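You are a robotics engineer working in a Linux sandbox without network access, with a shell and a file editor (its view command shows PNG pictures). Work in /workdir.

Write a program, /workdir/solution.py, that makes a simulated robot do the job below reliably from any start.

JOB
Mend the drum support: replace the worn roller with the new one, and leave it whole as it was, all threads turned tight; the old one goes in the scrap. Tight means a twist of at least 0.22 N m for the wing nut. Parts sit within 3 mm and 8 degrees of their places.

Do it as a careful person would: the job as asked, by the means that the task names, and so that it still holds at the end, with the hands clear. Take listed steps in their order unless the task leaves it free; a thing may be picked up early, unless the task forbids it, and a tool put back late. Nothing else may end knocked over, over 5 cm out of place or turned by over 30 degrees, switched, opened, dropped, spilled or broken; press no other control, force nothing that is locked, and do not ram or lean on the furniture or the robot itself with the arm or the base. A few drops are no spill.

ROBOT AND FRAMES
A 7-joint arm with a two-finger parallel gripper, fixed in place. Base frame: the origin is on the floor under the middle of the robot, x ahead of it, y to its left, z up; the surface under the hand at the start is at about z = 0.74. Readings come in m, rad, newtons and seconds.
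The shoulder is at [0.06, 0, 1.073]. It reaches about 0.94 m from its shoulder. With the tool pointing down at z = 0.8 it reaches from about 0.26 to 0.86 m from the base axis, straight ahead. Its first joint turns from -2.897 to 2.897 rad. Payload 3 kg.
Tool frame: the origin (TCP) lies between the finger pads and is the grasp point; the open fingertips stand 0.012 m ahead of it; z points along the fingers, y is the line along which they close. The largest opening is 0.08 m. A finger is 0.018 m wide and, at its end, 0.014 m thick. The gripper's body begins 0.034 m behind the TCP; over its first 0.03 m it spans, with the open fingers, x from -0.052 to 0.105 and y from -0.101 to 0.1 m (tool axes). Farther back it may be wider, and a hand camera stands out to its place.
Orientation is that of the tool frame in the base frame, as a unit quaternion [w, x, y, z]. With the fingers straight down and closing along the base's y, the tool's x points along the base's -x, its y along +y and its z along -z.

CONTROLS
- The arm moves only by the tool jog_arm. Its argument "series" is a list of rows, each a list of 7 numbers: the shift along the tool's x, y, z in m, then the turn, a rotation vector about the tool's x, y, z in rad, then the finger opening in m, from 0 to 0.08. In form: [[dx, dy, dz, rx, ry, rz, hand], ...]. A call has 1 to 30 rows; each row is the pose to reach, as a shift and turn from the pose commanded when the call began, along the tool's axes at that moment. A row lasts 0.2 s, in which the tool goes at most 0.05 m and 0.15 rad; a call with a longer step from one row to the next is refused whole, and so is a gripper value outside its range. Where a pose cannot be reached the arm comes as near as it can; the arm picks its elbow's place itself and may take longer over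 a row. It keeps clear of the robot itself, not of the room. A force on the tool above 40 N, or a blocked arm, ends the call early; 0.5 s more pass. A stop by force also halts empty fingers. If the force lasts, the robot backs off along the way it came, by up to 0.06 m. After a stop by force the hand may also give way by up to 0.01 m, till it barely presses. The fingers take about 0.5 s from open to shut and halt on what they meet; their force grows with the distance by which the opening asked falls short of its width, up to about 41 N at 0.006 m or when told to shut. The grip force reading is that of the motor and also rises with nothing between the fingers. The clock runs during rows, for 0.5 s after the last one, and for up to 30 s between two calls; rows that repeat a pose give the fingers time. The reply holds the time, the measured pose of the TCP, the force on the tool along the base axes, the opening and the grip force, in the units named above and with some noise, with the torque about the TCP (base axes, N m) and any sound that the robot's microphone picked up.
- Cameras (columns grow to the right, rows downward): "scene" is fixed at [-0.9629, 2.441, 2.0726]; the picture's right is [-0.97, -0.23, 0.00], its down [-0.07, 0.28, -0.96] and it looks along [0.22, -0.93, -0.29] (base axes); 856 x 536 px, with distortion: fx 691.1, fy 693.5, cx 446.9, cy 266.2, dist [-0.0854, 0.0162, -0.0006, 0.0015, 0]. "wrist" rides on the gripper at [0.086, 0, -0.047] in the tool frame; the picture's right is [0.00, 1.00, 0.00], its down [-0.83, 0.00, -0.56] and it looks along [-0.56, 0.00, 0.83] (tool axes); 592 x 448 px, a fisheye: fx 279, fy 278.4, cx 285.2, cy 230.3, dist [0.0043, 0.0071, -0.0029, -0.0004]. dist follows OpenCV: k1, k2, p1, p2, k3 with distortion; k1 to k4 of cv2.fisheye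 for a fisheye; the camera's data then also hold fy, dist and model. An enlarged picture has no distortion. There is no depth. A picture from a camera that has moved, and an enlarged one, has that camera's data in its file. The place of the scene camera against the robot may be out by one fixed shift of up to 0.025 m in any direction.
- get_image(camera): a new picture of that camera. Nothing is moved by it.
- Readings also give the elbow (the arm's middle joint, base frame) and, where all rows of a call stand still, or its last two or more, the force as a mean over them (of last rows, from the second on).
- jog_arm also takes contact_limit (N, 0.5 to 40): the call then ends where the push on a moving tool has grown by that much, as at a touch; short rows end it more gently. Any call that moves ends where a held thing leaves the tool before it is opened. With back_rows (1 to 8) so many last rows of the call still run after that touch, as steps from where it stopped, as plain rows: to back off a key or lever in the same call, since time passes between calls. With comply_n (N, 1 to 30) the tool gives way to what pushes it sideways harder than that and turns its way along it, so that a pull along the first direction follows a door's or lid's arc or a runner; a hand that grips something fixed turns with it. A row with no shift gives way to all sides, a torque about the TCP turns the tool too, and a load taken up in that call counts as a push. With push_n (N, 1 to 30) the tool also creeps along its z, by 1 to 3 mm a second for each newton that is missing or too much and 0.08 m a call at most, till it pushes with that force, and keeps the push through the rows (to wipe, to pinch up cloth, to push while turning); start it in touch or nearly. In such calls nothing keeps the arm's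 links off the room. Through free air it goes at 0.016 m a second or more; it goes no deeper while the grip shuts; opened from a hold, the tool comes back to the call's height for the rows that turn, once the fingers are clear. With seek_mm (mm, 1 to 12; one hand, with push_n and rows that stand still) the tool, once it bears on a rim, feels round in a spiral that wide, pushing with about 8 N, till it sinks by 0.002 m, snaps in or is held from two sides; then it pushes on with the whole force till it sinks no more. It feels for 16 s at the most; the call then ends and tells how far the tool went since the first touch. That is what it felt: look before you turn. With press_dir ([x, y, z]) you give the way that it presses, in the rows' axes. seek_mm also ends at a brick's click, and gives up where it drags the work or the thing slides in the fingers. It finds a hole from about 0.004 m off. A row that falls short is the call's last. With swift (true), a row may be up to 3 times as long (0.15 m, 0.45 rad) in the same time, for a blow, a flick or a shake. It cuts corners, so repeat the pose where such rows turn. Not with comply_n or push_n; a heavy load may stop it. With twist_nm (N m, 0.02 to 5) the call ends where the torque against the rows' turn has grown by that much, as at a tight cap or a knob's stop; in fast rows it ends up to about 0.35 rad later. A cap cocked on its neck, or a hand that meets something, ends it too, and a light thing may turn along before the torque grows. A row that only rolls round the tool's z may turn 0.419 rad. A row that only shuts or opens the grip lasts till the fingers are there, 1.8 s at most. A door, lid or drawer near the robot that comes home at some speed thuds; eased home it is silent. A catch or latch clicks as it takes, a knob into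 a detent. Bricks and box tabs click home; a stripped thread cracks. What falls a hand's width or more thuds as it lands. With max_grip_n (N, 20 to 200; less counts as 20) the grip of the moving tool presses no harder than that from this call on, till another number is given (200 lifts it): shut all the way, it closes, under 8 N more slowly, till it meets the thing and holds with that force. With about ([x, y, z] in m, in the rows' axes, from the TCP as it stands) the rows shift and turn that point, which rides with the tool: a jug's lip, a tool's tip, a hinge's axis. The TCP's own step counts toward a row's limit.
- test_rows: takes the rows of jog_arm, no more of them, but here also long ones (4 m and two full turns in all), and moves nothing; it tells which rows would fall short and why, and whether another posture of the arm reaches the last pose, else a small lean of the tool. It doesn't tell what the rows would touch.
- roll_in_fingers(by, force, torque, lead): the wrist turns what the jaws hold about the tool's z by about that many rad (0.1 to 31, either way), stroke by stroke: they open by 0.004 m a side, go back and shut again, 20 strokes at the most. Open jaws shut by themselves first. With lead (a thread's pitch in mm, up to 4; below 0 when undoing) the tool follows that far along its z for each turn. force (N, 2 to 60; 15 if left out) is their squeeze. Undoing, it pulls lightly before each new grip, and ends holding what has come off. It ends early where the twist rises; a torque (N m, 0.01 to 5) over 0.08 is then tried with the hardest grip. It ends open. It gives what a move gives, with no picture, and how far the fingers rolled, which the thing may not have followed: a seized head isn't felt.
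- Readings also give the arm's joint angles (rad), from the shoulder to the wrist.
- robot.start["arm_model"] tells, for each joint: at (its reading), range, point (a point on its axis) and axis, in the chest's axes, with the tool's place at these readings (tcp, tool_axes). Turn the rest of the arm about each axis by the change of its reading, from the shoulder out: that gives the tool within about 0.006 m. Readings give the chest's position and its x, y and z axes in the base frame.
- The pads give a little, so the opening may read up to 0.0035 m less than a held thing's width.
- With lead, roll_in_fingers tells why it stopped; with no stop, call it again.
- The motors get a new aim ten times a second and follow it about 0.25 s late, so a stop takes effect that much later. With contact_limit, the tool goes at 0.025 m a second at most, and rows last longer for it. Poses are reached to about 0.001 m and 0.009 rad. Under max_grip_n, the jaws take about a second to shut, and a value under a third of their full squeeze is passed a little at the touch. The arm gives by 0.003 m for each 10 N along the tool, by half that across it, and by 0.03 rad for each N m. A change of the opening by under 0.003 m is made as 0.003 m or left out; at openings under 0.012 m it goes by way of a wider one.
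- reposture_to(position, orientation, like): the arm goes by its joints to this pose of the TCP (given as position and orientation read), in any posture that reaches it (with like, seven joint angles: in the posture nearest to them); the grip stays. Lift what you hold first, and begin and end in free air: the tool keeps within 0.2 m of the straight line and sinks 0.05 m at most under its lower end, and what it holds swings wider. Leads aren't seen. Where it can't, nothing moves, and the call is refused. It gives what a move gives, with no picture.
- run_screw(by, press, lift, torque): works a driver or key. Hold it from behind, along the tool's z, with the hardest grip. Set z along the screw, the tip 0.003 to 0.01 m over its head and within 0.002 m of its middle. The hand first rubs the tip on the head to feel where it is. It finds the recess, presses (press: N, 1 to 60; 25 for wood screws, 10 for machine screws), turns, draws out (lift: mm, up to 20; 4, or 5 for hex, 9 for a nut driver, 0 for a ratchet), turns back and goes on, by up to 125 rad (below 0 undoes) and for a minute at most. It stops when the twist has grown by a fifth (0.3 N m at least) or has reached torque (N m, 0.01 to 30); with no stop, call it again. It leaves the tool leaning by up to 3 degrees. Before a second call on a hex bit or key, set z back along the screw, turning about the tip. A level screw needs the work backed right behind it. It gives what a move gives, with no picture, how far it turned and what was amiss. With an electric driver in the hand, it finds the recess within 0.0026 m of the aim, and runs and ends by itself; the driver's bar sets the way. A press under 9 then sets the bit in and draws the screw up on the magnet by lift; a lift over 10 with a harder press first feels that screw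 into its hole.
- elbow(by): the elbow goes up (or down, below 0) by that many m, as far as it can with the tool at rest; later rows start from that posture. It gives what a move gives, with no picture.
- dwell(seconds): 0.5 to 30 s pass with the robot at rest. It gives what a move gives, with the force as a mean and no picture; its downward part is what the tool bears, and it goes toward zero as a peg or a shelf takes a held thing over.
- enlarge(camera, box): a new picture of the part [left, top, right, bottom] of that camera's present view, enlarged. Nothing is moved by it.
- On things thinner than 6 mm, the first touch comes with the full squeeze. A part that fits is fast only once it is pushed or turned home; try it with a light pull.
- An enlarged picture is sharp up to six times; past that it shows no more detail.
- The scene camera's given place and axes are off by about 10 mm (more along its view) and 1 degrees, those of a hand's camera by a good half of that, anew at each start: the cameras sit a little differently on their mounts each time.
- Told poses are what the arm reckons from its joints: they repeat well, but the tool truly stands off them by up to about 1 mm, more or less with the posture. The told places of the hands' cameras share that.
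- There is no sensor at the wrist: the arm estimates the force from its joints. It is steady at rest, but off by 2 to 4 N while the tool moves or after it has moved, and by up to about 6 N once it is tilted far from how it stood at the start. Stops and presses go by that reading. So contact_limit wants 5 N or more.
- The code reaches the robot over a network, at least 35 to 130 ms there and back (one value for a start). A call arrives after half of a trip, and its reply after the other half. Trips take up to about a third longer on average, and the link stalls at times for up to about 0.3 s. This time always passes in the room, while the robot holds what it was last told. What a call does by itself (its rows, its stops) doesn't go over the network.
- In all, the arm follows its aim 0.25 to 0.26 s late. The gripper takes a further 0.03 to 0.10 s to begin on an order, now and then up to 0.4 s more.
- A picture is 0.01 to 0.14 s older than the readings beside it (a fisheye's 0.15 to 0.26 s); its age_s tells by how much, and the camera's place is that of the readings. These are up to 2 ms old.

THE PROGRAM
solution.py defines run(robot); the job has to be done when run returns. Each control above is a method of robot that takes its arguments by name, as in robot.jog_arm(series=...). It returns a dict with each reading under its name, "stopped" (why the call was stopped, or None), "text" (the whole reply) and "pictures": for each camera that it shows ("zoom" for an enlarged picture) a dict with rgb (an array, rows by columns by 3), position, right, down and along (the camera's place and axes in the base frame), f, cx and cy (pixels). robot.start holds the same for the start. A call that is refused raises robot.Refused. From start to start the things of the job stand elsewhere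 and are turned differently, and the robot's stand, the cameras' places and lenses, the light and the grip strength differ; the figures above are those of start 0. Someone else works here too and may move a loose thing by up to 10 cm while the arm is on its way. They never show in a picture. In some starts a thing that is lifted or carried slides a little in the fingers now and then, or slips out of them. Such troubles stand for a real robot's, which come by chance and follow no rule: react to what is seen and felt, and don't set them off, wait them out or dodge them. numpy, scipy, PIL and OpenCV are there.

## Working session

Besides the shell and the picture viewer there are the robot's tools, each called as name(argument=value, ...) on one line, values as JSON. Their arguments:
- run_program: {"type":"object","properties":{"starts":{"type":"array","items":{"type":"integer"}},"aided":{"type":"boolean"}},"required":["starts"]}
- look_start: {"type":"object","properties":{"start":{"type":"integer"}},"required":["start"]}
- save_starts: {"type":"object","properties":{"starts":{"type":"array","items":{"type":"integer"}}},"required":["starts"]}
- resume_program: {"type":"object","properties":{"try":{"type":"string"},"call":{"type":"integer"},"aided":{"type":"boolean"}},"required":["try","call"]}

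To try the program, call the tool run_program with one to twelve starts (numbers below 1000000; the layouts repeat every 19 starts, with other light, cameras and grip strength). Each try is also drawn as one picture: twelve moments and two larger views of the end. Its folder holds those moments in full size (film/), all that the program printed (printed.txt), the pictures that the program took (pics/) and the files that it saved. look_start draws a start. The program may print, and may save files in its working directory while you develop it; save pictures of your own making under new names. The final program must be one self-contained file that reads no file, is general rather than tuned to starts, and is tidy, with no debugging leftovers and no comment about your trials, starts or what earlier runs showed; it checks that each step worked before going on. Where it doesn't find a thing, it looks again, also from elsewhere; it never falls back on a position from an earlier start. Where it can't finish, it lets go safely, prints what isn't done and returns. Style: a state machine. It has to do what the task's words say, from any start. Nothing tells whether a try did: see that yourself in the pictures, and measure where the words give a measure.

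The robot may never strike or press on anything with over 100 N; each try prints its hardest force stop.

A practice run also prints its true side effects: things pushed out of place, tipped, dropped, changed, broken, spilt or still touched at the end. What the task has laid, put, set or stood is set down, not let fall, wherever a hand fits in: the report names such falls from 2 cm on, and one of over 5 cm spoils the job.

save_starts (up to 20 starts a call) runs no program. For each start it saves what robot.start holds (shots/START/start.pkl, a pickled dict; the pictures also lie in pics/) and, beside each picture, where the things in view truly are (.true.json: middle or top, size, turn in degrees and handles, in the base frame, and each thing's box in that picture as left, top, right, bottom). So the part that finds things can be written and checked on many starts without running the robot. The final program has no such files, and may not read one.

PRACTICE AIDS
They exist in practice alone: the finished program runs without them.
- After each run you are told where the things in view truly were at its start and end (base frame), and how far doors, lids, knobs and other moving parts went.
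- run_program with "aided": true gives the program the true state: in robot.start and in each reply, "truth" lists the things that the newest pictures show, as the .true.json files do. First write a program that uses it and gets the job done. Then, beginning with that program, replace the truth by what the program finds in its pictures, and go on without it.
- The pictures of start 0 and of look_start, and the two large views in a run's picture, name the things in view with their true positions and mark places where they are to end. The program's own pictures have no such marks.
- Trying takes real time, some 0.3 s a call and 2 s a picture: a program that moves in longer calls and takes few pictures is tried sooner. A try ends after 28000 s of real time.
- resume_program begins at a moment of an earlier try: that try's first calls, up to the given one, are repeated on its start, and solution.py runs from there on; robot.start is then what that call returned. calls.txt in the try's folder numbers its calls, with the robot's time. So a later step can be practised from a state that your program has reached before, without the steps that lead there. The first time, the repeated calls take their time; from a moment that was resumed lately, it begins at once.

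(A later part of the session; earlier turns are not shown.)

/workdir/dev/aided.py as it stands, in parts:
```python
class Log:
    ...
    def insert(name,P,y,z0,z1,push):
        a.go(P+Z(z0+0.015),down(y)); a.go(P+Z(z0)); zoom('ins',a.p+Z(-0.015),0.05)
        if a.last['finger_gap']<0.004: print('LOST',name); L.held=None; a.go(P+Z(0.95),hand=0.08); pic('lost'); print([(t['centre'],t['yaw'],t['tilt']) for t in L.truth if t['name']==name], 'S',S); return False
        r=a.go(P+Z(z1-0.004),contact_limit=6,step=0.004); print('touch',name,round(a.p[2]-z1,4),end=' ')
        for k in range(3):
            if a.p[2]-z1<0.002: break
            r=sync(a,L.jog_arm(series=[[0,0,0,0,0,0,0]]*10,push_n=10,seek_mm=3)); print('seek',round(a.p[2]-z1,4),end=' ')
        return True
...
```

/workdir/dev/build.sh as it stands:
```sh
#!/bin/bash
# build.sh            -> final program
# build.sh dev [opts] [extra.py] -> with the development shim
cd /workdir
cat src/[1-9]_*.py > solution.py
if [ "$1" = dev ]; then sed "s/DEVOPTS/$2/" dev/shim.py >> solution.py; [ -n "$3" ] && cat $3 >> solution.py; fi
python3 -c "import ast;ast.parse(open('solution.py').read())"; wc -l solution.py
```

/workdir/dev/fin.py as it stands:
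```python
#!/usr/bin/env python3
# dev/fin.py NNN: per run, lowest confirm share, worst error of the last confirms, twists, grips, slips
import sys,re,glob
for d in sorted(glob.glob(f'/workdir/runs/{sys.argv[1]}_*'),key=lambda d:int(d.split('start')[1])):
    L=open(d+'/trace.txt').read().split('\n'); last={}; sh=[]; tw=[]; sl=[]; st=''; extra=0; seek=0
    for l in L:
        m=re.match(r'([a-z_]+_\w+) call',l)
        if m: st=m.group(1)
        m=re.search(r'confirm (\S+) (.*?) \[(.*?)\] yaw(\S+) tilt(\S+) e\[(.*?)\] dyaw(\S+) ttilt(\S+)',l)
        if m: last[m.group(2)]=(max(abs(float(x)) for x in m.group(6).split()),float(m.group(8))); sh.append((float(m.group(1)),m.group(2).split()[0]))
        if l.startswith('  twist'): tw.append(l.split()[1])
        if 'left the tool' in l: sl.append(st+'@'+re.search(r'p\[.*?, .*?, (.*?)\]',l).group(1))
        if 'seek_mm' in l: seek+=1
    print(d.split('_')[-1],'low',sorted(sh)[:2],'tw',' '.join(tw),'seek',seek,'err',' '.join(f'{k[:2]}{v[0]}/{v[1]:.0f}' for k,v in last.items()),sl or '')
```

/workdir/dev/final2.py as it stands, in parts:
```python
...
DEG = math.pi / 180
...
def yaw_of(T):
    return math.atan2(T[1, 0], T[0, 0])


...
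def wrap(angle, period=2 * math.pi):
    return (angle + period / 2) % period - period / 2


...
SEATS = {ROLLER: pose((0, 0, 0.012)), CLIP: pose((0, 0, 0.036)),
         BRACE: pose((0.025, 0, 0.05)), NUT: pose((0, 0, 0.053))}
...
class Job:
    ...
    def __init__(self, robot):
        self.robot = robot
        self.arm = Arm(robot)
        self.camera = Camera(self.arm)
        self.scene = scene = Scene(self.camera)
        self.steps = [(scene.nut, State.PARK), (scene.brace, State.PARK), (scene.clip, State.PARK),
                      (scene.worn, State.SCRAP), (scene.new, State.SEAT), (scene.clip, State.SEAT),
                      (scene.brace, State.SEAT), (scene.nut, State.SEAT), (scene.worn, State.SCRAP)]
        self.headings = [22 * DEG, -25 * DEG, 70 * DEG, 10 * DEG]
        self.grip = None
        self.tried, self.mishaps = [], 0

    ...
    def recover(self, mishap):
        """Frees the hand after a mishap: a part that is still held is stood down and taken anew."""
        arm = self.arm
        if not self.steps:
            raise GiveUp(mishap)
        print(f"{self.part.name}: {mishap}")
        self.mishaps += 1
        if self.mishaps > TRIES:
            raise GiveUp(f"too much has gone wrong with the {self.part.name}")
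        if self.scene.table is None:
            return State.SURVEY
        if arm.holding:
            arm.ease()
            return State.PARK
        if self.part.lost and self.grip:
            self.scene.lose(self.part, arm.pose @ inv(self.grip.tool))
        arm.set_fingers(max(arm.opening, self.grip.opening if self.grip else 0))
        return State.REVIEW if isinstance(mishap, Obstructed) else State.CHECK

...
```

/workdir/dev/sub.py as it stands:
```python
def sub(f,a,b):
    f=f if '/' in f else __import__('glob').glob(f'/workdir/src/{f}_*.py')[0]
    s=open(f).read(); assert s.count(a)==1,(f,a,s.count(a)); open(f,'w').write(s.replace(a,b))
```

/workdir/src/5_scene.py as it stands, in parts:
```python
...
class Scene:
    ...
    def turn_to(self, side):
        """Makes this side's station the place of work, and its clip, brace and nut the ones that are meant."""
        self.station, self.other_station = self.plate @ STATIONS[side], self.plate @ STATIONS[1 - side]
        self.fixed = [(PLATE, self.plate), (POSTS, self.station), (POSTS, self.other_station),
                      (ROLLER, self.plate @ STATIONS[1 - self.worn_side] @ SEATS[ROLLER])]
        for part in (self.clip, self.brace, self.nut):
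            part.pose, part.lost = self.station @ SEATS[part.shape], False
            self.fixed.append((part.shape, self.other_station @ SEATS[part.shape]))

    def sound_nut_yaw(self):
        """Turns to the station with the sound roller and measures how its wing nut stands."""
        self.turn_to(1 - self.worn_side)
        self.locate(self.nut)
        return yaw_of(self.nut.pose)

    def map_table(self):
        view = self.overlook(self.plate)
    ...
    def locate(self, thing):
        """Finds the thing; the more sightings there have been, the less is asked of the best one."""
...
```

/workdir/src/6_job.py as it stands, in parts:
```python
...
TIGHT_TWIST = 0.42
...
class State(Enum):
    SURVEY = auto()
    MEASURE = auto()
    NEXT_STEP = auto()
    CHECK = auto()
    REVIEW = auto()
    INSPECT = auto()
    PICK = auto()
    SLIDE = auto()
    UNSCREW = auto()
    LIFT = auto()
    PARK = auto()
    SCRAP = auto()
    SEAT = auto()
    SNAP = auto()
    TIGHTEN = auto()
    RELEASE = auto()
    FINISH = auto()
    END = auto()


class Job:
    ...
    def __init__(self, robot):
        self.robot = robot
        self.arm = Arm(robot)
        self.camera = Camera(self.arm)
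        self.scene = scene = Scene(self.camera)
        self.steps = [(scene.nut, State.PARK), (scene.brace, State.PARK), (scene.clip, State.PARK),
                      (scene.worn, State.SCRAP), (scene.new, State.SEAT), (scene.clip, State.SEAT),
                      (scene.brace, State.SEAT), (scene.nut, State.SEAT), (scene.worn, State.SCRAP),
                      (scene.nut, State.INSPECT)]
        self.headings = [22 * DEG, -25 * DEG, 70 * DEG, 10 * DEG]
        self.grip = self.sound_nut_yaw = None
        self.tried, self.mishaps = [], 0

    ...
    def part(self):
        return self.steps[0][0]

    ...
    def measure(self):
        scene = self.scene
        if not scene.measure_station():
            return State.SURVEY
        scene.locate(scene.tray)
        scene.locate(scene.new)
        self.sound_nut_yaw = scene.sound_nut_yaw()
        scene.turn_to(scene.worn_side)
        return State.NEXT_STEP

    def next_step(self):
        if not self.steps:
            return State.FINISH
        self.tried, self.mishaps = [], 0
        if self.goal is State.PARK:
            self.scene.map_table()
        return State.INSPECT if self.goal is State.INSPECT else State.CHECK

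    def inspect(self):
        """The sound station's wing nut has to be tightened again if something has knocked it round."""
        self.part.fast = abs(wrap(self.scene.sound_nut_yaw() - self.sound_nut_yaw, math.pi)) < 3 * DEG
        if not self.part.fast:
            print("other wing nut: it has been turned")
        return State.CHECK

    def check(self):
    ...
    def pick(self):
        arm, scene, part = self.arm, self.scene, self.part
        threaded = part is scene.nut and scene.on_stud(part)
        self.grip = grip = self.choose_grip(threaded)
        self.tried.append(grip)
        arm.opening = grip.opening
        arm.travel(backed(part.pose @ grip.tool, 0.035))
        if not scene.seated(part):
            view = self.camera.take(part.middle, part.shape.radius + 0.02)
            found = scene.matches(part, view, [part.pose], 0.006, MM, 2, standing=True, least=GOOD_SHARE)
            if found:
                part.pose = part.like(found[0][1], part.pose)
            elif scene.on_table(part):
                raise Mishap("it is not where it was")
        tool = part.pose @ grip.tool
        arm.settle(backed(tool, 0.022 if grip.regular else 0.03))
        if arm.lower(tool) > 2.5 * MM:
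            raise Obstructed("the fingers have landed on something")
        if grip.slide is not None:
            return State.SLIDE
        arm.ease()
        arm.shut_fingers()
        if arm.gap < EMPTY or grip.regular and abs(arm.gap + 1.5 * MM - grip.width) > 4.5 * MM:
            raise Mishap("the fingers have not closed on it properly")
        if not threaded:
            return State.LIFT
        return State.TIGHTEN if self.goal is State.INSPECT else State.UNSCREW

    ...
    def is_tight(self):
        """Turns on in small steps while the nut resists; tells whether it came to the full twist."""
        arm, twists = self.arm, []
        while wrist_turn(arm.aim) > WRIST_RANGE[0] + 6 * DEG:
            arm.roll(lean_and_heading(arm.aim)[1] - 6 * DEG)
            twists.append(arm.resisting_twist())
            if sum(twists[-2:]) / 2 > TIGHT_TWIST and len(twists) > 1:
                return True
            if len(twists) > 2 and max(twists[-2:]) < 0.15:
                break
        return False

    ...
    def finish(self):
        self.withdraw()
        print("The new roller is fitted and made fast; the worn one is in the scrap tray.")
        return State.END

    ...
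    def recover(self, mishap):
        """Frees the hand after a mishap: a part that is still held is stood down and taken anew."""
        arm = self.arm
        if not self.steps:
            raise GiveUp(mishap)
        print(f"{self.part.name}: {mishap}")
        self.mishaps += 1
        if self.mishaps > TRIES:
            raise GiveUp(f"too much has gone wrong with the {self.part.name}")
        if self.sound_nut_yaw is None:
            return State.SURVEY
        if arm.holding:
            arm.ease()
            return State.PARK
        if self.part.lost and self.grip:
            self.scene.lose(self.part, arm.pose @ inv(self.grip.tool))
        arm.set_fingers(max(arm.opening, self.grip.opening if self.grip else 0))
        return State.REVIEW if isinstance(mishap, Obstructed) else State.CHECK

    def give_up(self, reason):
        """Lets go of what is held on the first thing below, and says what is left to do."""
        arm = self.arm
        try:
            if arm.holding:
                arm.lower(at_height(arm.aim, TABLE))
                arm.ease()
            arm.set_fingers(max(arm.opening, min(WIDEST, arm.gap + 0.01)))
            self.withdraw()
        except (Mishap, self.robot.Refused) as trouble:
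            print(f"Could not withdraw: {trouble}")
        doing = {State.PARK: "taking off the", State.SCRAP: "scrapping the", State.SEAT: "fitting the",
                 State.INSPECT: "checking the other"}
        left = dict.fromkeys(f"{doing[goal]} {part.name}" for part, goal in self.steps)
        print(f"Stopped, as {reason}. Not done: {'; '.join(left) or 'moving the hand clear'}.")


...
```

```bash
cd /workdir && cat src/2_things.py
```

```text
# ---------------------------------------------------------------- the things of the job

def holed(solids, circles, spacing=1.0):
    """A shape with circles (radius, lower z, upper z, x) on both of its faces."""
    return Shape(solids, [circle(r, top, x) for r, _, top, x in circles],
                 [circle(r, foot, x) for r, foot, _, x in circles], spacing)


WING = [(4.5, 5.9), (15, 11.4), (17.8, 14.4), (17.8, 22.9), (11.8, 22.9), (4.5, 12.7)]
NUT = holed([lathe([(7.05, 0), (6.05, 12.7)])]
            + [[(x, side * y, z) for y, z in WING for x in (-1.7, 1.7)] for side in (-1, 1)],
            [(3.3, 0, 12.7, 0)])
BRACE = holed([box(-39, 39, -12.6, 12.6, 0, 2.3), box(-36, 36, 11, 13, 0.5, 9.4), box(-36, 36, -13, -11, 0.5, 9.4)],
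              [(3.6, 0, 2.3, -25), (3.6, 0, 2.3, 25)])
CLIP = holed([[apply(spun(k * 120 * DEG), corner) for k in range(3) for corner in box(18.5, 18.5, -4.7, 4.7, 0, 7.6)]],
             [(6.3, 0, 7.6, 0)])
ROLLER = holed([lathe([(26.1, 2.7), (29.1, 5.8), (29.1, 18.2), (26.1, 21.3)], sides=48),
                lathe([(12.1, 0), (12.1, 24)], sides=32)],
               [(21.05, 2.7, 21.3, 0), (6.3, 0, 24, 0)])
POSTS = Shape([lathe([(6, 3.4), (6, 50)], 50), lathe([(3, 50), (3, 56.6), (1.8, 57.8)], 50),
               lathe([(6, 12), (6, 49), (5, 50)]), lathe([(3, 50), (3, 64.7), (2, 65.7)])])
RIM_BOXES = [box(-51, -48.5, -150, 150, 0, 11), box(71, 73.5, -150, 150, 0, 11)]
RIMS = Shape(RIM_BOXES, spacing=2.5)
PLATE = Shape([box(-50, 72, -150, 150, 0, 3.4)] + RIM_BOXES,
              [[(x0, -y, 3.4), (x1, -y, 3.4), (x1, y, 3.4), (x0, y, 3.4)]
               for x0, x1, y in ((-32.5, 7.5, 35), (-48.4, 70.9, 150))]
              + [circle(4.5, 3.4, x, y, 12) for x in (-36, 59) for y in (-138.5, 138.5)], spacing=2.5)
TRAY = Shape([box(-65, 65, -65, 65, 0, 4)]
             + [apply(spun(k * 90 * DEG), box(61, 65, -65, 65, 0, 28)) for k in range(4)], spacing=2.5)
TRAY_OUTLINE = Shape([[point for x, y in itertools.product((-54.7, 54.7), repeat=2)
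                       for point in lathe([(10.3, 0), (10.6, 27)], x, y)]], spacing=2)
CAMERA_BOX = Shape([box(30, 112, -22, 22, -100, -38)], spacing=4)

STATIONS = [pose((0, -0.08, 0)), pose((0, 0.08, 0))]
SEATS = {ROLLER: pose((0, 0, 0.012)), CLIP: pose((0, 0, 0.036)),
         BRACE: pose((0.025, 0, 0.05)), NUT: pose((0, 0, 0.053))}


@lru_cache(maxsize=None)
def hand(gap_mm):
    """The gripper's body and fingers in the tool frame."""
    inner = gap_mm / 2
    finger = [box(-9, 9, inner, inner + 14, -10, 12),
              box(-9, 9, inner + 3, inner + 14, -10, -10) + box(-10, 10, inner + 8, inner + 28, -34, -34)]
    fingers = [np.multiply(piece, (1, side, 1)) for piece in finger for side in (-1, 1)]
    body = box(-32, 32, -102, 102, -34, -34) + box(-34, 34, -104, 104, -110, -60) + box(-34, 34, -94, 94, -132, -132)
    return Shape(fingers + [body, box(-52, 40, -60, 60, -200, -43)], spacing=1.5)


def hand_at(tool, opening):
    return [(hand(round(opening / MM)), tool), (CAMERA_BOX, tool)]


FAIR_SHARE = 0.42
GOOD_SHARE = 0.55


def level(degrees):
    return spun(degrees * DEG)[:3, 0]


@dataclass(frozen=True)
class Hold:
    """Where the fingertips meet on an upright part (mm), the direction they close in and its width there."""
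    middle: tuple
    closing: tuple
    width: float


@dataclass(eq=False)
class Thing:
    """A loose thing.

    rests are the ways it can lie flat: a turn from upright, and the yaw after which it looks the same.
    leans are further ones, against something else.
    warmth is the range of how much redder than green it looks.
    sure is the share of its edges that leaves no doubt, wherever it is found.
    """
    name: str
    shape: Shape
    rests: list
    leans: list
    holds: list = ()
    warmth: tuple = (-1, 0.1)
    sure: float = 0.65
    pose: np.ndarray = None
    seat: np.ndarray = None
    lost: bool = True
    fast: bool = True

    @property
    def alone(self):
        return [(TRAY_OUTLINE if self.shape is TRAY else self.shape, np.eye(4))]

    @property
    def middle(self):
        return apply(self.pose, self.shape.middle)

    @property
    def enough(self):
        return self.sure if self.lost else min(self.sure, GOOD_SHARE)

    def yaws(self, period):
        """Steps through a period, fine enough for a search."""
        return np.arange(0, period, min(0.2, 0.0045 / self.shape.radius))

    def resting(self, place, levels, tumbled=False):
        """Every way it could lie at this place on each of these levels: flat, or also leaning on something."""
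        poses = []
        for height, (turn, period) in itertools.product(levels, self.rests + (self.leans if tumbled else [])):
            T = pose(turn=np.multiply(turn, DEG))
            T = shifted(T, -apply(T, self.shape.middle) * (1, 1, 0) - lowest(self.shape, T) * UP)
            poses += [flat((*place[:2], height), yaw) @ T for yaw in self.yaws(period * DEG)]
        return poses

    def seats(self):
        """The part's pose on the shaft, followed by the turned ones that look the same."""
        return [self.seat @ spun(turn * DEG) for turn in range(0, 360, max(15, self.rests[0][1]))]

    def like(self, T, other):
        """Of the poses that look the same as T, the one turned least from the other."""
        period = self.rests[0][1] * DEG
        turn = yaw_of(inv(T) @ other)
        return T @ spun(turn - wrap(turn, period))


def leaning(tilts, period, step=16):
    """Rests that are tilted by each of these angles, about level axes spread over the period."""
    return [(tilt * level(axis), 360) for tilt in tilts
            for axis in np.linspace(0, period, max(1, round(period * math.sin(tilt * DEG) / step)), endpoint=False)]


def roller(name, warmth):
    return Thing(name, ROLLER, [((0, 0, 0), 1), ((90, 0, 0), 180)], leaning(range(10, 90, 12), 0),
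                 [Hold((0, 0, 13), level(angle), 0.058) for angle in range(0, 180, 15)], warmth)


def clip():
    return Thing("clip", CLIP, [((0, 0, 0), 120), ((0, -90, 0), 180)], leaning(range(15, 91, 15), 120),
                 [Hold(2.6 * level(angle) + 3 * UP, level(angle), 0.032) for angle in (0, 120, 240)])


def brace():
    return Thing("brace", BRACE, [((0, 0, 0), 180), ((180, 0, 0), 180), ((90, 0, 0), 360)],
                 leaning((12, 24, 38, 54, 72, 150, 166), 180, 20),
                 [Hold((x, 0, 3), level(90), 0.026) for x in (0, -15, 15, -28, 28)])


def wing_nut():
    return Thing("wing nut", NUT, [((0, 0, 0), 180), ((0, 94, 0), 360)],
                 leaning(range(20, 181, 16), 180),
                 [Hold((0, 0, 6), level(0), 0.013)])


def scrap_tray():
    return Thing("scrap tray", TRAY, [((0, 0, 0), 90)], [], warmth=(0.25, 1), sure=GOOD_SHARE)
```

```bash
cd /workdir && python3 - <<'EOF'
import sys; sys.path.insert(0,'dev')
from sub import sub
sub('5','''    def sound_nut_yaw(self):
        """Turns to the station with the sound roller and measures how its wing nut stands."""
        self.turn_to(1 - self.worn_side)
        self.locate(self.nut)
        return yaw_of(self.nut.pose)

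''','')
sub('5','''            part.pose, part.lost = self.station @ SEATS[part.shape], False
            self.fixed.append''','''            part.pose, part.seat, part.lost = self.station @ SEATS[part.shape], None, False
            self.fixed.append''')
sub('6','''    NEXT_STEP = auto()
''','''    NEXT_STEP = auto()
    CHANGE_SIDE = auto()
''')
sub('6','''    INSPECT = auto()
''','')
sub('6','(scene.nut, State.INSPECT)]','(scene.nut, State.TIGHTEN)]')
sub('6','self.grip = self.sound_nut_yaw = None','self.grip = None')
sub('6','''        self.sound_nut_yaw = scene.sound_nut_yaw()
        scene.turn_to(scene.worn_side)
''','')
sub('6','''        return State.INSPECT if self.goal is State.INSPECT else State.CHECK

    def inspect(self):
        """The sound station's wing nut has to be tightened again if something has knocked it round."""
        self.part.fast = abs(wrap(self.scene.sound_nut_yaw() - self.sound_nut_yaw, math.pi)) < 3 * DEG
        if not self.part.fast:
            print("other wing nut: it has been turned")
        return State.CHECK
''','''        return State.CHANGE_SIDE if self.goal is State.TIGHTEN else State.CHECK

    def change_side(self):
        """All threads are to be tight, so the wing nut over the sound roller is tried as well."""
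        self.scene.turn_to(1 - self.scene.worn_side)
        self.scene.nut.fast = False
        return State.CHECK
''')
sub('6','return State.TIGHTEN if self.goal is State.INSPECT else State.UNSCREW','return State.TIGHTEN if self.goal is State.TIGHTEN else State.UNSCREW')
sub('6','if self.sound_nut_yaw is None:','if self.scene.table is None:')
sub('6','State.INSPECT: "checking the other"','State.TIGHTEN: "tightening the other"')
sub('6','print("The new roller is fitted and made fast; the worn one is in the scrap tray.")','print("The new roller is fitted, both wing nuts are tight and the worn roller is in the scrap tray.")')
sub('6','''            if sum(twists[-2:]) / 2 > TIGHT_TWIST and len(twists) > 1:
                return True
''','''            if len(twists) > 1 and np.mean(twists[-2:]) > TIGHT_TWIST:
                print(f"wing nut: tight at {twists[-1]:.2f} N m")
                return True
''')
EOF
grep -n "INSPECT\|sound_nut" src/*; dev/build.sh dev "save=0"
```

```text
1876 solution.py
```

run_program(starts=[114,1,5,9,13,15], aided=true)

```text
start 114: the program ran to its end; ended at 827 s after 559 calls; force stops 0; side effects: none; picture: runs/040_start114/film.png
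truly, at the start (base frame, m): roller middle [0.66, 0.08, 0.764], turned -90.0 degrees; shaft brace middle [0.685, 0.08, 0.795], turned -90.0 degrees; roller middle [0.525, -0.098, 0.752], turned -125.0 degrees; shaft brace middle [0.685, -0.08, 0.795], turned -90.0 degrees; triangle clip middle [0.663, 0.08, 0.78], turned -90.0 degrees; wing nut middle [0.66, 0.08, 0.805], turned -90.0 degrees; triangle clip middle [0.663, -0.08, 0.78], turned -90.0 degrees; wing nut middle [0.66, -0.08, 0.805], turned -90.0 degrees; worn roller middle [0.66, -0.08, 0.764], turned -90.0 degrees; scrap top [0.66, 0.28, 0.744], turned -90.0 degrees
truly, at the end (base frame, m): roller middle [0.66, 0.08, 0.764], turned -90.0 degrees; shaft brace middle [0.685, 0.08, 0.795], turned -90.0 degrees; roller middle [0.66, -0.08, 0.764], turned -125.0 degrees; shaft brace middle [0.684, -0.08, 0.795], turned -90.0 degrees; triangle clip middle [0.663, 0.08, 0.78], turned -90.0 degrees; wing nut middle [0.66, 0.08, 0.805], turned -127.0 degrees; triangle clip middle [0.663, -0.08, 0.78], turned -90.0 degrees; wing nut middle [0.66, -0.08, 0.805], turned 95.0 degrees; worn roller middle [0.661, 0.28, 0.756], turned -34.0 degrees; scrap top [0.66, 0.28, 0.744], turned -90.0 degrees; scrap tray middle [0.66, 0.28, 0.754], turned -90.0 degrees; leaflet middle [0.939, 0.037, 0.873], turned -101.0 degrees
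brace: it has slipped out of the fingers
wing nut: tight at 0.44 N m
wing nut: tight at 0.48 N m
The new roller is fitted, both wing nuts are tight and the worn roller is in the scrap tray.
calls 559 pics 74 t 826.8

start 1: the program ran to its end; ended at 788 s after 526 calls; force stops 0; side effects: none; picture: runs/040_start1/film.png
truly, at the start (base frame, m): roller middle [0.66, 0.03, 0.764], turned -90.0 degrees; shaft brace middle [0.685, 0.03, 0.795], turned -90.0 degrees; roller middle [0.651, -0.339, 0.752], turned -74.0 degrees; shaft brace middle [0.685, -0.13, 0.795], turned -90.0 degrees; triangle clip middle [0.663, 0.03, 0.78], turned -90.0 degrees; wing nut middle [0.66, 0.03, 0.805], turned -90.0 degrees; triangle clip middle [0.663, -0.13, 0.78], turned -90.0 degrees; wing nut middle [0.66, -0.13, 0.805], turned -90.0 degrees; worn roller middle [0.66, -0.13, 0.764], turned -90.0 degrees; scrap top [0.66, 0.23, 0.744], turned -90.0 degrees
truly, at the end (base frame, m): roller middle [0.66, 0.03, 0.764], turned -90.0 degrees; shaft brace middle [0.685, 0.03, 0.795], turned -90.0 degrees; roller middle [0.66, -0.13, 0.764], turned -55.0 degrees; shaft brace middle [0.685, -0.13, 0.795], turned -90.0 degrees; triangle clip middle [0.663, 0.03, 0.78], turned -90.0 degrees; wing nut middle [0.66, 0.03, 0.805], turned -134.0 degrees; triangle clip middle [0.663, -0.13, 0.78], turned -89.0 degrees; wing nut middle [0.66, -0.13, 0.805], turned 87.0 degrees; worn roller middle [0.658, 0.23, 0.756], turned -76.0 degrees; scrap top [0.66, 0.23, 0.744], turned -90.0 degrees; scrap tray middle [0.66, 0.23, 0.754], turned -90.0 degrees; leaflet middle [0.961, -0.115, 0.873], turned -87.0 degrees
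wing nut: tight at 0.55 N m
wing nut: tight at 0.48 N m
The new roller is fitted, both wing nuts are tight and the worn roller is in the scrap tray.
calls 526 pics 71 t 787.8

start 5: the program ran to its end; ended at 782 s after 529 calls; force stops 0; side effects: none; picture: runs/040_start5/film.png
truly, at the start (base frame, m): roller middle [0.61, 0.03, 0.764], turned -90.0 degrees; shaft brace middle [0.635, 0.03, 0.795], turned -90.0 degrees; roller middle [0.539, -0.312, 0.752], turned -163.0 degrees; shaft brace middle [0.635, -0.13, 0.795], turned -90.0 degrees; triangle clip middle [0.613, 0.03, 0.78], turned -90.0 degrees; wing nut middle [0.61, 0.03, 0.805], turned -90.0 degrees; triangle clip middle [0.613, -0.13, 0.78], turned -90.0 degrees; wing nut middle [0.61, -0.13, 0.805], turned -90.0 degrees; worn roller middle [0.61, -0.13, 0.764], turned -90.0 degrees; scrap top [0.61, 0.23, 0.744], turned -90.0 degrees
truly, at the end (base frame, m): roller middle [0.61, 0.03, 0.764], turned -90.0 degrees; shaft brace middle [0.635, 0.03, 0.795], turned -90.0 degrees; roller middle [0.61, -0.13, 0.764], turned -142.0 degrees; shaft brace middle [0.635, -0.13, 0.795], turned -90.0 degrees; triangle clip middle [0.613, 0.03, 0.78], turned -90.0 degrees; wing nut middle [0.61, 0.03, 0.805], turned -138.0 degrees; triangle clip middle [0.613, -0.13, 0.78], turned -90.0 degrees; wing nut middle [0.61, -0.13, 0.805], turned 95.0 degrees; worn roller middle [0.609, 0.229, 0.756], turned -30.0 degrees; scrap top [0.61, 0.23, 0.744], turned -90.0 degrees; leaflet middle [0.822, 0.004, 0.873], turned -94.0 degrees; scrap tray middle [0.61, 0.23, 0.754], turned -90.0 degrees
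wing nut: tight at 0.54 N m
wing nut: tight at 0.52 N m
The new roller is fitted, both wing nuts are tight and the worn roller is in the scrap tray.
calls 529 pics 71 t 782.4

start 9: the program ran to its end; ended at 949 s after 626 calls; force stops 0; side effects: none; picture: runs/040_start9/film.png
truly, at the start (base frame, m): roller middle [0.481, 0.523, 0.764], turned -45.0 degrees; shaft brace middle [0.498, 0.541, 0.795], turned -45.0 degrees; roller middle [0.651, 0.249, 0.752], turned 122.0 degrees; shaft brace middle [0.612, 0.428, 0.795], turned -45.0 degrees; triangle clip middle [0.483, 0.525, 0.78], turned -45.0 degrees; wing nut middle [0.481, 0.523, 0.805], turned -45.0 degrees; triangle clip middle [0.596, 0.412, 0.78], turned -45.0 degrees; wing nut middle [0.594, 0.41, 0.805], turned -45.0 degrees; worn roller middle [0.594, 0.41, 0.764], turned -45.0 degrees; scrap top [0.339, 0.665, 0.744], turned -45.0 degrees
truly, at the end (base frame, m): roller middle [0.481, 0.523, 0.764], turned -45.0 degrees; shaft brace middle [0.498, 0.541, 0.795], turned -45.0 degrees; roller middle [0.594, 0.41, 0.764], turned 137.0 degrees; shaft brace middle [0.612, 0.427, 0.795], turned -45.0 degrees; triangle clip middle [0.483, 0.525, 0.78], turned -45.0 degrees; wing nut middle [0.481, 0.523, 0.805], turned -86.0 degrees; triangle clip middle [0.596, 0.412, 0.78], turned -45.0 degrees; wing nut middle [0.594, 0.41, 0.805], turned 126.0 degrees; worn roller middle [0.339, 0.665, 0.756], turned -45.0 degrees; scrap top [0.34, 0.666, 0.744], turned -45.0 degrees; scrap tray middle [0.34, 0.666, 0.754], turned -45.0 degrees; leaflet middle [0.745, 0.646, 0.873], turned -45.0 degrees
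wing nut: it has slipped out of the fingers
wing nut: tight at 0.61 N m
wing nut: tight at 0.50 N m
The new roller is fitted, both wing nuts are tight and the worn roller is in the scrap tray.
calls 626 pics 103 t 948.5

start 13: the program ran to its end; ended at 777 s after 539 calls; force stops 0; side effects: none; picture: runs/040_start13/film.png
truly, at the start (base frame, m): roller middle [0.516, 0.629, 0.764], turned -45.0 degrees; shaft brace middle [0.534, 0.647, 0.795], turned -45.0 degrees; roller middle [0.721, 0.396, 0.752], turned 51.0 degrees; shaft brace middle [0.647, 0.534, 0.795], turned -45.0 degrees; triangle clip middle [0.518, 0.631, 0.78], turned -45.0 degrees; wing nut middle [0.516, 0.629, 0.805], turned -45.0 degrees; triangle clip middle [0.631, 0.518, 0.78], turned -45.0 degrees; wing nut middle [0.629, 0.516, 0.805], turned -45.0 degrees; worn roller middle [0.629, 0.516, 0.764], turned -45.0 degrees; scrap top [0.375, 0.771, 0.744], turned -45.0 degrees
truly, at the end (base frame, m): roller middle [0.516, 0.629, 0.764], turned -45.0 degrees; shaft brace middle [0.534, 0.647, 0.795], turned -45.0 degrees; roller middle [0.629, 0.516, 0.764], turned 65.0 degrees; shaft brace middle [0.647, 0.534, 0.795], turned -45.0 degrees; triangle clip middle [0.518, 0.631, 0.78], turned -45.0 degrees; wing nut middle [0.516, 0.629, 0.805], turned -96.0 degrees; triangle clip middle [0.631, 0.518, 0.78], turned -44.0 degrees; wing nut middle [0.629, 0.516, 0.805], turned 132.0 degrees; worn roller middle [0.361, 0.756, 0.756], turned -45.0 degrees; scrap top [0.375, 0.772, 0.744], turned -45.0 degrees; scrap tray middle [0.375, 0.772, 0.754], turned -45.0 degrees; leaflet middle [0.72, 0.809, 0.873], turned -33.0 degrees
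wing nut: tight at 0.51 N m
wing nut: tight at 0.49 N m
The new roller is fitted, both wing nuts are tight and the worn roller is in the scrap tray.
calls 539 pics 72 t 776.8

start 15: the program ran to its end; ended at 1017 s after 658 calls; force stops 1, the hardest at 41 N; side effects: none; picture: runs/040_start15/film.png
truly, at the start (base frame, m): roller middle [0.551, 0.594, 0.764], turned -45.0 degrees; shaft brace middle [0.569, 0.612, 0.795], turned -45.0 degrees; roller middle [0.496, 0.414, 0.752], turned -56.0 degrees; shaft brace middle [0.682, 0.499, 0.795], turned -45.0 degrees; triangle clip middle [0.553, 0.596, 0.78], turned -45.0 degrees; wing nut middle [0.551, 0.594, 0.805], turned -45.0 degrees; triangle clip middle [0.666, 0.483, 0.78], turned -45.0 degrees; wing nut middle [0.665, 0.481, 0.805], turned -45.0 degrees; worn roller middle [0.665, 0.481, 0.764], turned -45.0 degrees; scrap top [0.41, 0.735, 0.744], turned -45.0 degrees
truly, at the end (base frame, m): roller middle [0.551, 0.594, 0.764], turned -45.0 degrees; shaft brace middle [0.569, 0.612, 0.795], turned -45.0 degrees; roller middle [0.664, 0.481, 0.764], turned -56.0 degrees; shaft brace middle [0.682, 0.498, 0.795], turned -45.0 degrees; triangle clip middle [0.553, 0.596, 0.78], turned -45.0 degrees; wing nut middle [0.551, 0.594, 0.805], turned -93.0 degrees; triangle clip middle [0.666, 0.483, 0.78], turned -45.0 degrees; wing nut middle [0.665, 0.481, 0.805], turned 119.0 degrees; worn roller middle [0.397, 0.722, 0.756], turned -71.0 degrees; scrap top [0.41, 0.737, 0.744], turned -45.0 degrees; scrap tray middle [0.41, 0.737, 0.754], turned -45.0 degrees; leaflet middle [0.793, 0.785, 0.873], turned -44.0 degrees
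clip: it has slipped out of the fingers
worn roller: it has slipped out of the fingers
new roller: it has slipped out of the fingers
brace: it has slipped out of the fingers
wing nut: tight at 0.60 N m
wing nut: tight at 0.44 N m
The new roller is fitted, both wing nuts are tight and the worn roller is in the scrap tray.
calls 658 pics 97 t 1017.4
```

```bash
cd /workdir && python3 dev/fin.py 040; grep -n "force\|Force" runs/040_start15/trace.txt | grep -v contact_limit | cut -c1-200 | head; grep -n "left the tool" -B2 -A3 runs/040_start15/trace.txt | cut -c1-190
```

```text
start1 low [(0.8, 'brace'), (0.8, 'brace')] tw 0.12 0.45 0.55 0.24 0.4 0.48 seek 0 err sc0.9/0 ne0.7/0 wi0.5/0 br0.5/0 cl4.5/0 wo1.0/0 
start5 low [(0.77, 'brace'), (0.77, 'brace')] tw 0.44 0.34 0.54 0.26 0.37 0.28 0.5 0.52 seek 1 err sc0.4/0 ne0.6/0 wi0.3/0 br0.4/0 cl4.7/0 wo0.5/0 
start9 low [(0.2, 'clip'), (0.21, 'clip')] tw 0.35 0.62 0.32 0.3 0.38 0.5 seek 1 err sc0.4/0 ne0.9/0 wi0.4/0 br0.3/0 cl4.9/0 wo0.5/0 
start13 low [(0.68, 'scrap'), (0.78, 'new')] tw 0.38 0.43 0.51 0.29 0.37 0.43 0.5 seek 0 err sc1.1/0 ne1.1/0 wi0.7/0 br1.0/0 cl1.4/0 wo1.2/0 
start15 low [(0.71, 'scrap'), (0.73, 'scrap')] tw 0.01 -0.01 -0.0 0.59 0.6 0.3 0.32 0.46 0.44 seek 2 err sc1.3/0 ne0.8/0 wi1.2/0 br0.9/0 cl1.4/0 wo1.1/0 ['park_clip@0.828', 'scrap_worn@0.8504', 'lift_new@0.7782', 'seat_brace@0.8279']
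start114 low [(0.73, 'brace'), (0.78, 'new')] tw 0.29 0.39 0.43 0.44 0.04 0.28 0.36 0.48 seek 1 err sc0.7/0 ne0.8/0 wi0.2/0 br1.1/0 cl0.4/0 wo0.4/0 ['park_brace@0.8284']
288:      #398 t643.2 {'push_n': 29} p[0.6656, 0.478, 0.7906] F[-1.2, -0.5, 3.1] T0.0 gap0.0305 stopped in row 6: the force on the tool passed its ['heard: snap'] 
101-      #203 t304.9 {} p[0.6665, 0.4782, 0.8118] F[-1.4, 0.7, -2.3] T0.0 gap0.0305  ['heard: pop'] 
102-park_clip call 203 t304.9 p[0.6665 0.4782 0.8118] gap0.0305 push-4.1
103:      #205 t309.2 {} p[0.4862, 0.4926, 0.828] F[0.8, 0.7, -1.0] T0.03 gap0.0 stopped in row 13: the held thing left the tool; t [] 
104-MISHAP it has slipped out of the fingers
105-check_clip call 206 t310.4 p[0.4864 0.4927 0.8279] gap0.0517 push-5.1
106-      pic 32 call 210
--
136-lift_worn call 240 t363.1 p[0.6645 0.4805 0.7767] gap0.057 push0.1
137-scrap_worn call 241 t365.2 p[0.6647 0.4805 0.7968] gap0.057 push-0.9
138:      #243 t368.6 {} p[0.5825, 0.5033, 0.8504] F[1.4, -0.5, -0.3] T-0.18 gap0.0 stopped in row 7: the held thing left the tool; th [] 
139-MISHAP it has slipped out of the fingers
140-check_worn call 244 t369.8 p[0.5824 0.5035 0.8503] gap0.0777 push-0.2
141-      pic 41 call 246
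--
229-  held 0.058 True pitch 0 level 0 gap 0.0563
230-lift_new call 336 t522.5 p[0.4977 0.4139 0.7647] gap0.0563 push1.6
231:      #337 t524.1 {} p[0.4981, 0.414, 0.7782] F[-0.7, -1.2, -1.8] T-0.11 gap0.0 stopped in row 6: the held thing left the tool; th [] 
232-MISHAP it has slipped out of the fingers
233-check_new call 338 t525.3 p[0.4978 0.4138 0.7786] gap0.0777 push-3.1
234-      pic 62 call 342
--
311-lift_brace call 421 t676.2 p[0.631  0.2736 0.7554] gap0.0255 push0.1
312-seat_brace call 422 t678.2 p[0.6311 0.2738 0.7757] gap0.0255 push-3.1
313:      #423 t679.6 {} p[0.6309, 0.2737, 0.8279] F[0.4, 0.8, -2.5] T-0.12 gap0.0 stopped in row 4: the held thing left the tool; th [] 
314-MISHAP it has slipped out of the fingers
315-check_brace call 424 t680.7 p[0.6311 0.2738 0.828 ] gap0.0465 push-1.7
316-      pic 78 call 428
```

```bash
cd /workdir && dev/build.sh && awk 'length>120' solution.py; python3 -m pyflakes solution.py 2>&1 | head; grep -n "open(\|pickle\|truth\|_log" solution.py; cp solution.py dev/final3.py; rm -rf dev/src_v3; cp -r src dev/src_v3; sed -n 1,8p solution.py; cat src/1_geom.py | sed -n 40,200p
```

```text
1799 solution.py
python3.13: No module named pyflakes
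"""Replaces the worn roller of the drum support and puts it in the scrap tray.

The hand camera finds things by matching the edges of their known shapes. A state machine moves
one part at a time and looks at it again afterwards; a part that has been moved, has slipped or
has not gone home is found anew and handled again.
"""
import contextlib
import itertools

def spun(yaw):
    return pose(turn=yaw * UP)


def inv(T):
    return np.linalg.inv(T)


def apply(T, points):
    return np.asarray(points) @ T[:3, :3].T + T[:3, 3]


def shifted(T, shift):
    return pose(shift) @ T


def turned(T, turn):
    """T turned about its own origin by a rotation vector in the base's axes."""
    return pose(T[:3, 3], turn) @ shifted(T, -T[:3, 3])


def at_height(T, z):
    return shifted(T, (z - T[2, 3]) * UP)


def rotvec(T):
    return Rotation.from_matrix(T[:3, :3]).as_rotvec()


def yaw_of(T):
    return math.atan2(T[1, 0], T[0, 0])


def tilt_of(T):
    return math.acos(np.clip(T[2, 2], -1, 1))


def wrap(angle, period=2 * math.pi):
    return (angle + period / 2) % period - period / 2


def unit(v):
    return v / np.maximum(np.linalg.norm(v, axis=-1, keepdims=True), 1e-12)


def apart(a, b):
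    """The level distance between two points."""
    return math.hypot(a[0] - b[0], a[1] - b[1])


def swing(a, b):
    """The least rotation vector that takes the direction a to b."""
    axis = np.cross(a + [0, 1e-9, 0], b)
    return unit(axis) * math.atan2(np.linalg.norm(axis), a @ b)


def levelled(T):
    return turned(T, swing(T[:3, 2], UP))


# ---------------------------------------------------------------- shapes

def box(x0, x1, y0, y1, z0, z1):
    return [(x, y, z) for x in (x0, x1) for y in (y0, y1) for z in (z0, z1)]


def circle(radius, z, x=0.0, y=0.0, sides=32):
    angles = np.arange(sides) * 2 * math.pi / sides
    return [(x + radius * math.cos(a), y + radius * math.sin(a), z) for a in angles]


def lathe(profile, x=0.0, y=0.0, sides=24):
    return [point for radius, z in profile for point in circle(radius, z, x, y, sides)]


class Shape:
    """Convex solids, and loops on their upper and lower faces, all given in mm.

    Kept are the solids' planes and points along all edges, with the faces that meet there.
    """

    def __init__(self, solids, upper=(), lower=(), spacing=1.0):
        self.corners = np.vstack(solids) * MM
        self.middle = (self.corners.min(0) + self.corners.max(0)) / 2
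        self.radius = np.linalg.norm(self.corners - self.middle, axis=1).max()
        self.planes = []
        edges = []
        for points in solids:
            hull = ConvexHull(np.array(points) * MM)
            self.planes.append(np.unique(hull.equations.round(7), axis=0))
            normals = hull.equations[:, :3]
            for i, neighbours in enumerate(hull.neighbors):
                for k, j in enumerate(neighbours):
                    if j > i and normals[i] @ normals[j] < 0.9999:
                        a, b = hull.points[np.delete(hull.simplices[i], k)]
                        edges.append((a, b, normals[i], normals[j], normals[i] @ normals[j] > 0.95))
        for loops, face in ((upper, UP), (lower, -UP)):
            for loop in loops:
                loop = np.array(loop) * MM
                edges += [(a, b, face, face, False) for a, b in zip(loop, np.roll(loop, 1, 0))]
        rows = []
        for a, b, face1, face2, smooth in edges:
            length = np.linalg.norm(b - a)
            n = max(1, round(length / (spacing * MM) + 0.01))
            rows += [(*(a + (b - a) * (k + 0.5) / n), *(b - a) / length, *face1, *face2, smooth) for k in range(n)]
        rows = np.array(rows)
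        self.points, self.tangents, self.face1, self.face2 = np.split(rows[:, :12], 4, axis=1)
        self.smooth = rows[:, 12] > 0

    def hides(self, points, eye):
        """Which of the points lie behind this shape, seen from the eye (all in its own frame)."""
        behind = np.zeros(len(points), bool)
        near = np.linalg.norm(np.cross(unit(points - eye), self.middle - eye), axis=1) < self.radius
        points = points[near]
        for planes in self.planes if len(points) else ():
            start = points @ planes[:, :3].T + planes[:, 3] + 0.15 * MM
            slope = (eye - points) @ planes[:, :3].T
            crossing = -start / np.where(abs(slope) < 1e-12, 1e-12, slope)
            enter = np.where(slope < 0, crossing, 0).max(1)
            leave = np.where(slope >= 0, crossing, 1).min(1)
            behind[near] |= enter < leave
        return behind

    def outline(self, eye):
        """Indices of the edge points that show from the eye."""
        sight = eye - self.points
        front1, front2 = (self.face1 * sight).sum(1) > 0, (self.face2 * sight).sum(1) > 0
        shown = np.flatnonzero(np.where(self.smooth, front1 != front2, front1 | front2))
        return shown[~self.hides(self.points[shown], eye)]

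    def distance(self, points):
        """About how far the points lie outside the shape; below zero inside."""
        return np.min([(points @ p[:, :3].T + p[:, 3]).max(1) for p in self.planes], axis=0)


def clearance(bodies, others):
    """About the least distance between two lists of (shape, pose) pairs; below zero they overlap."""
    least = math.inf
    for (a, A), (b, B) in itertools.product(bodies, others):
        if np.linalg.norm(apply(A, a.middle) - apply(B, b.middle)) < a.radius + b.radius + 0.03:
            least = min(least, a.distance(apply(inv(A) @ B, b.points[::3])).min(),
                        b.distance(apply(inv(B) @ A, a.points[::3])).min())
    return least


def hidden(points, eye, shapes):
    """Which of the points lie behind any of the (shape, pose) pairs."""
    behind = np.zeros(len(points), bool)
    for shape, T in shapes:
        back = inv(T)
        behind |= shape.hides(apply(back, points), apply(back, eye))
    return behind


def lowest(shape, T):
    return apply(T, shape.corners)[:, 2].min()


def highest(shape, T):
    return apply(T, shape.corners)[:, 2].max()
```

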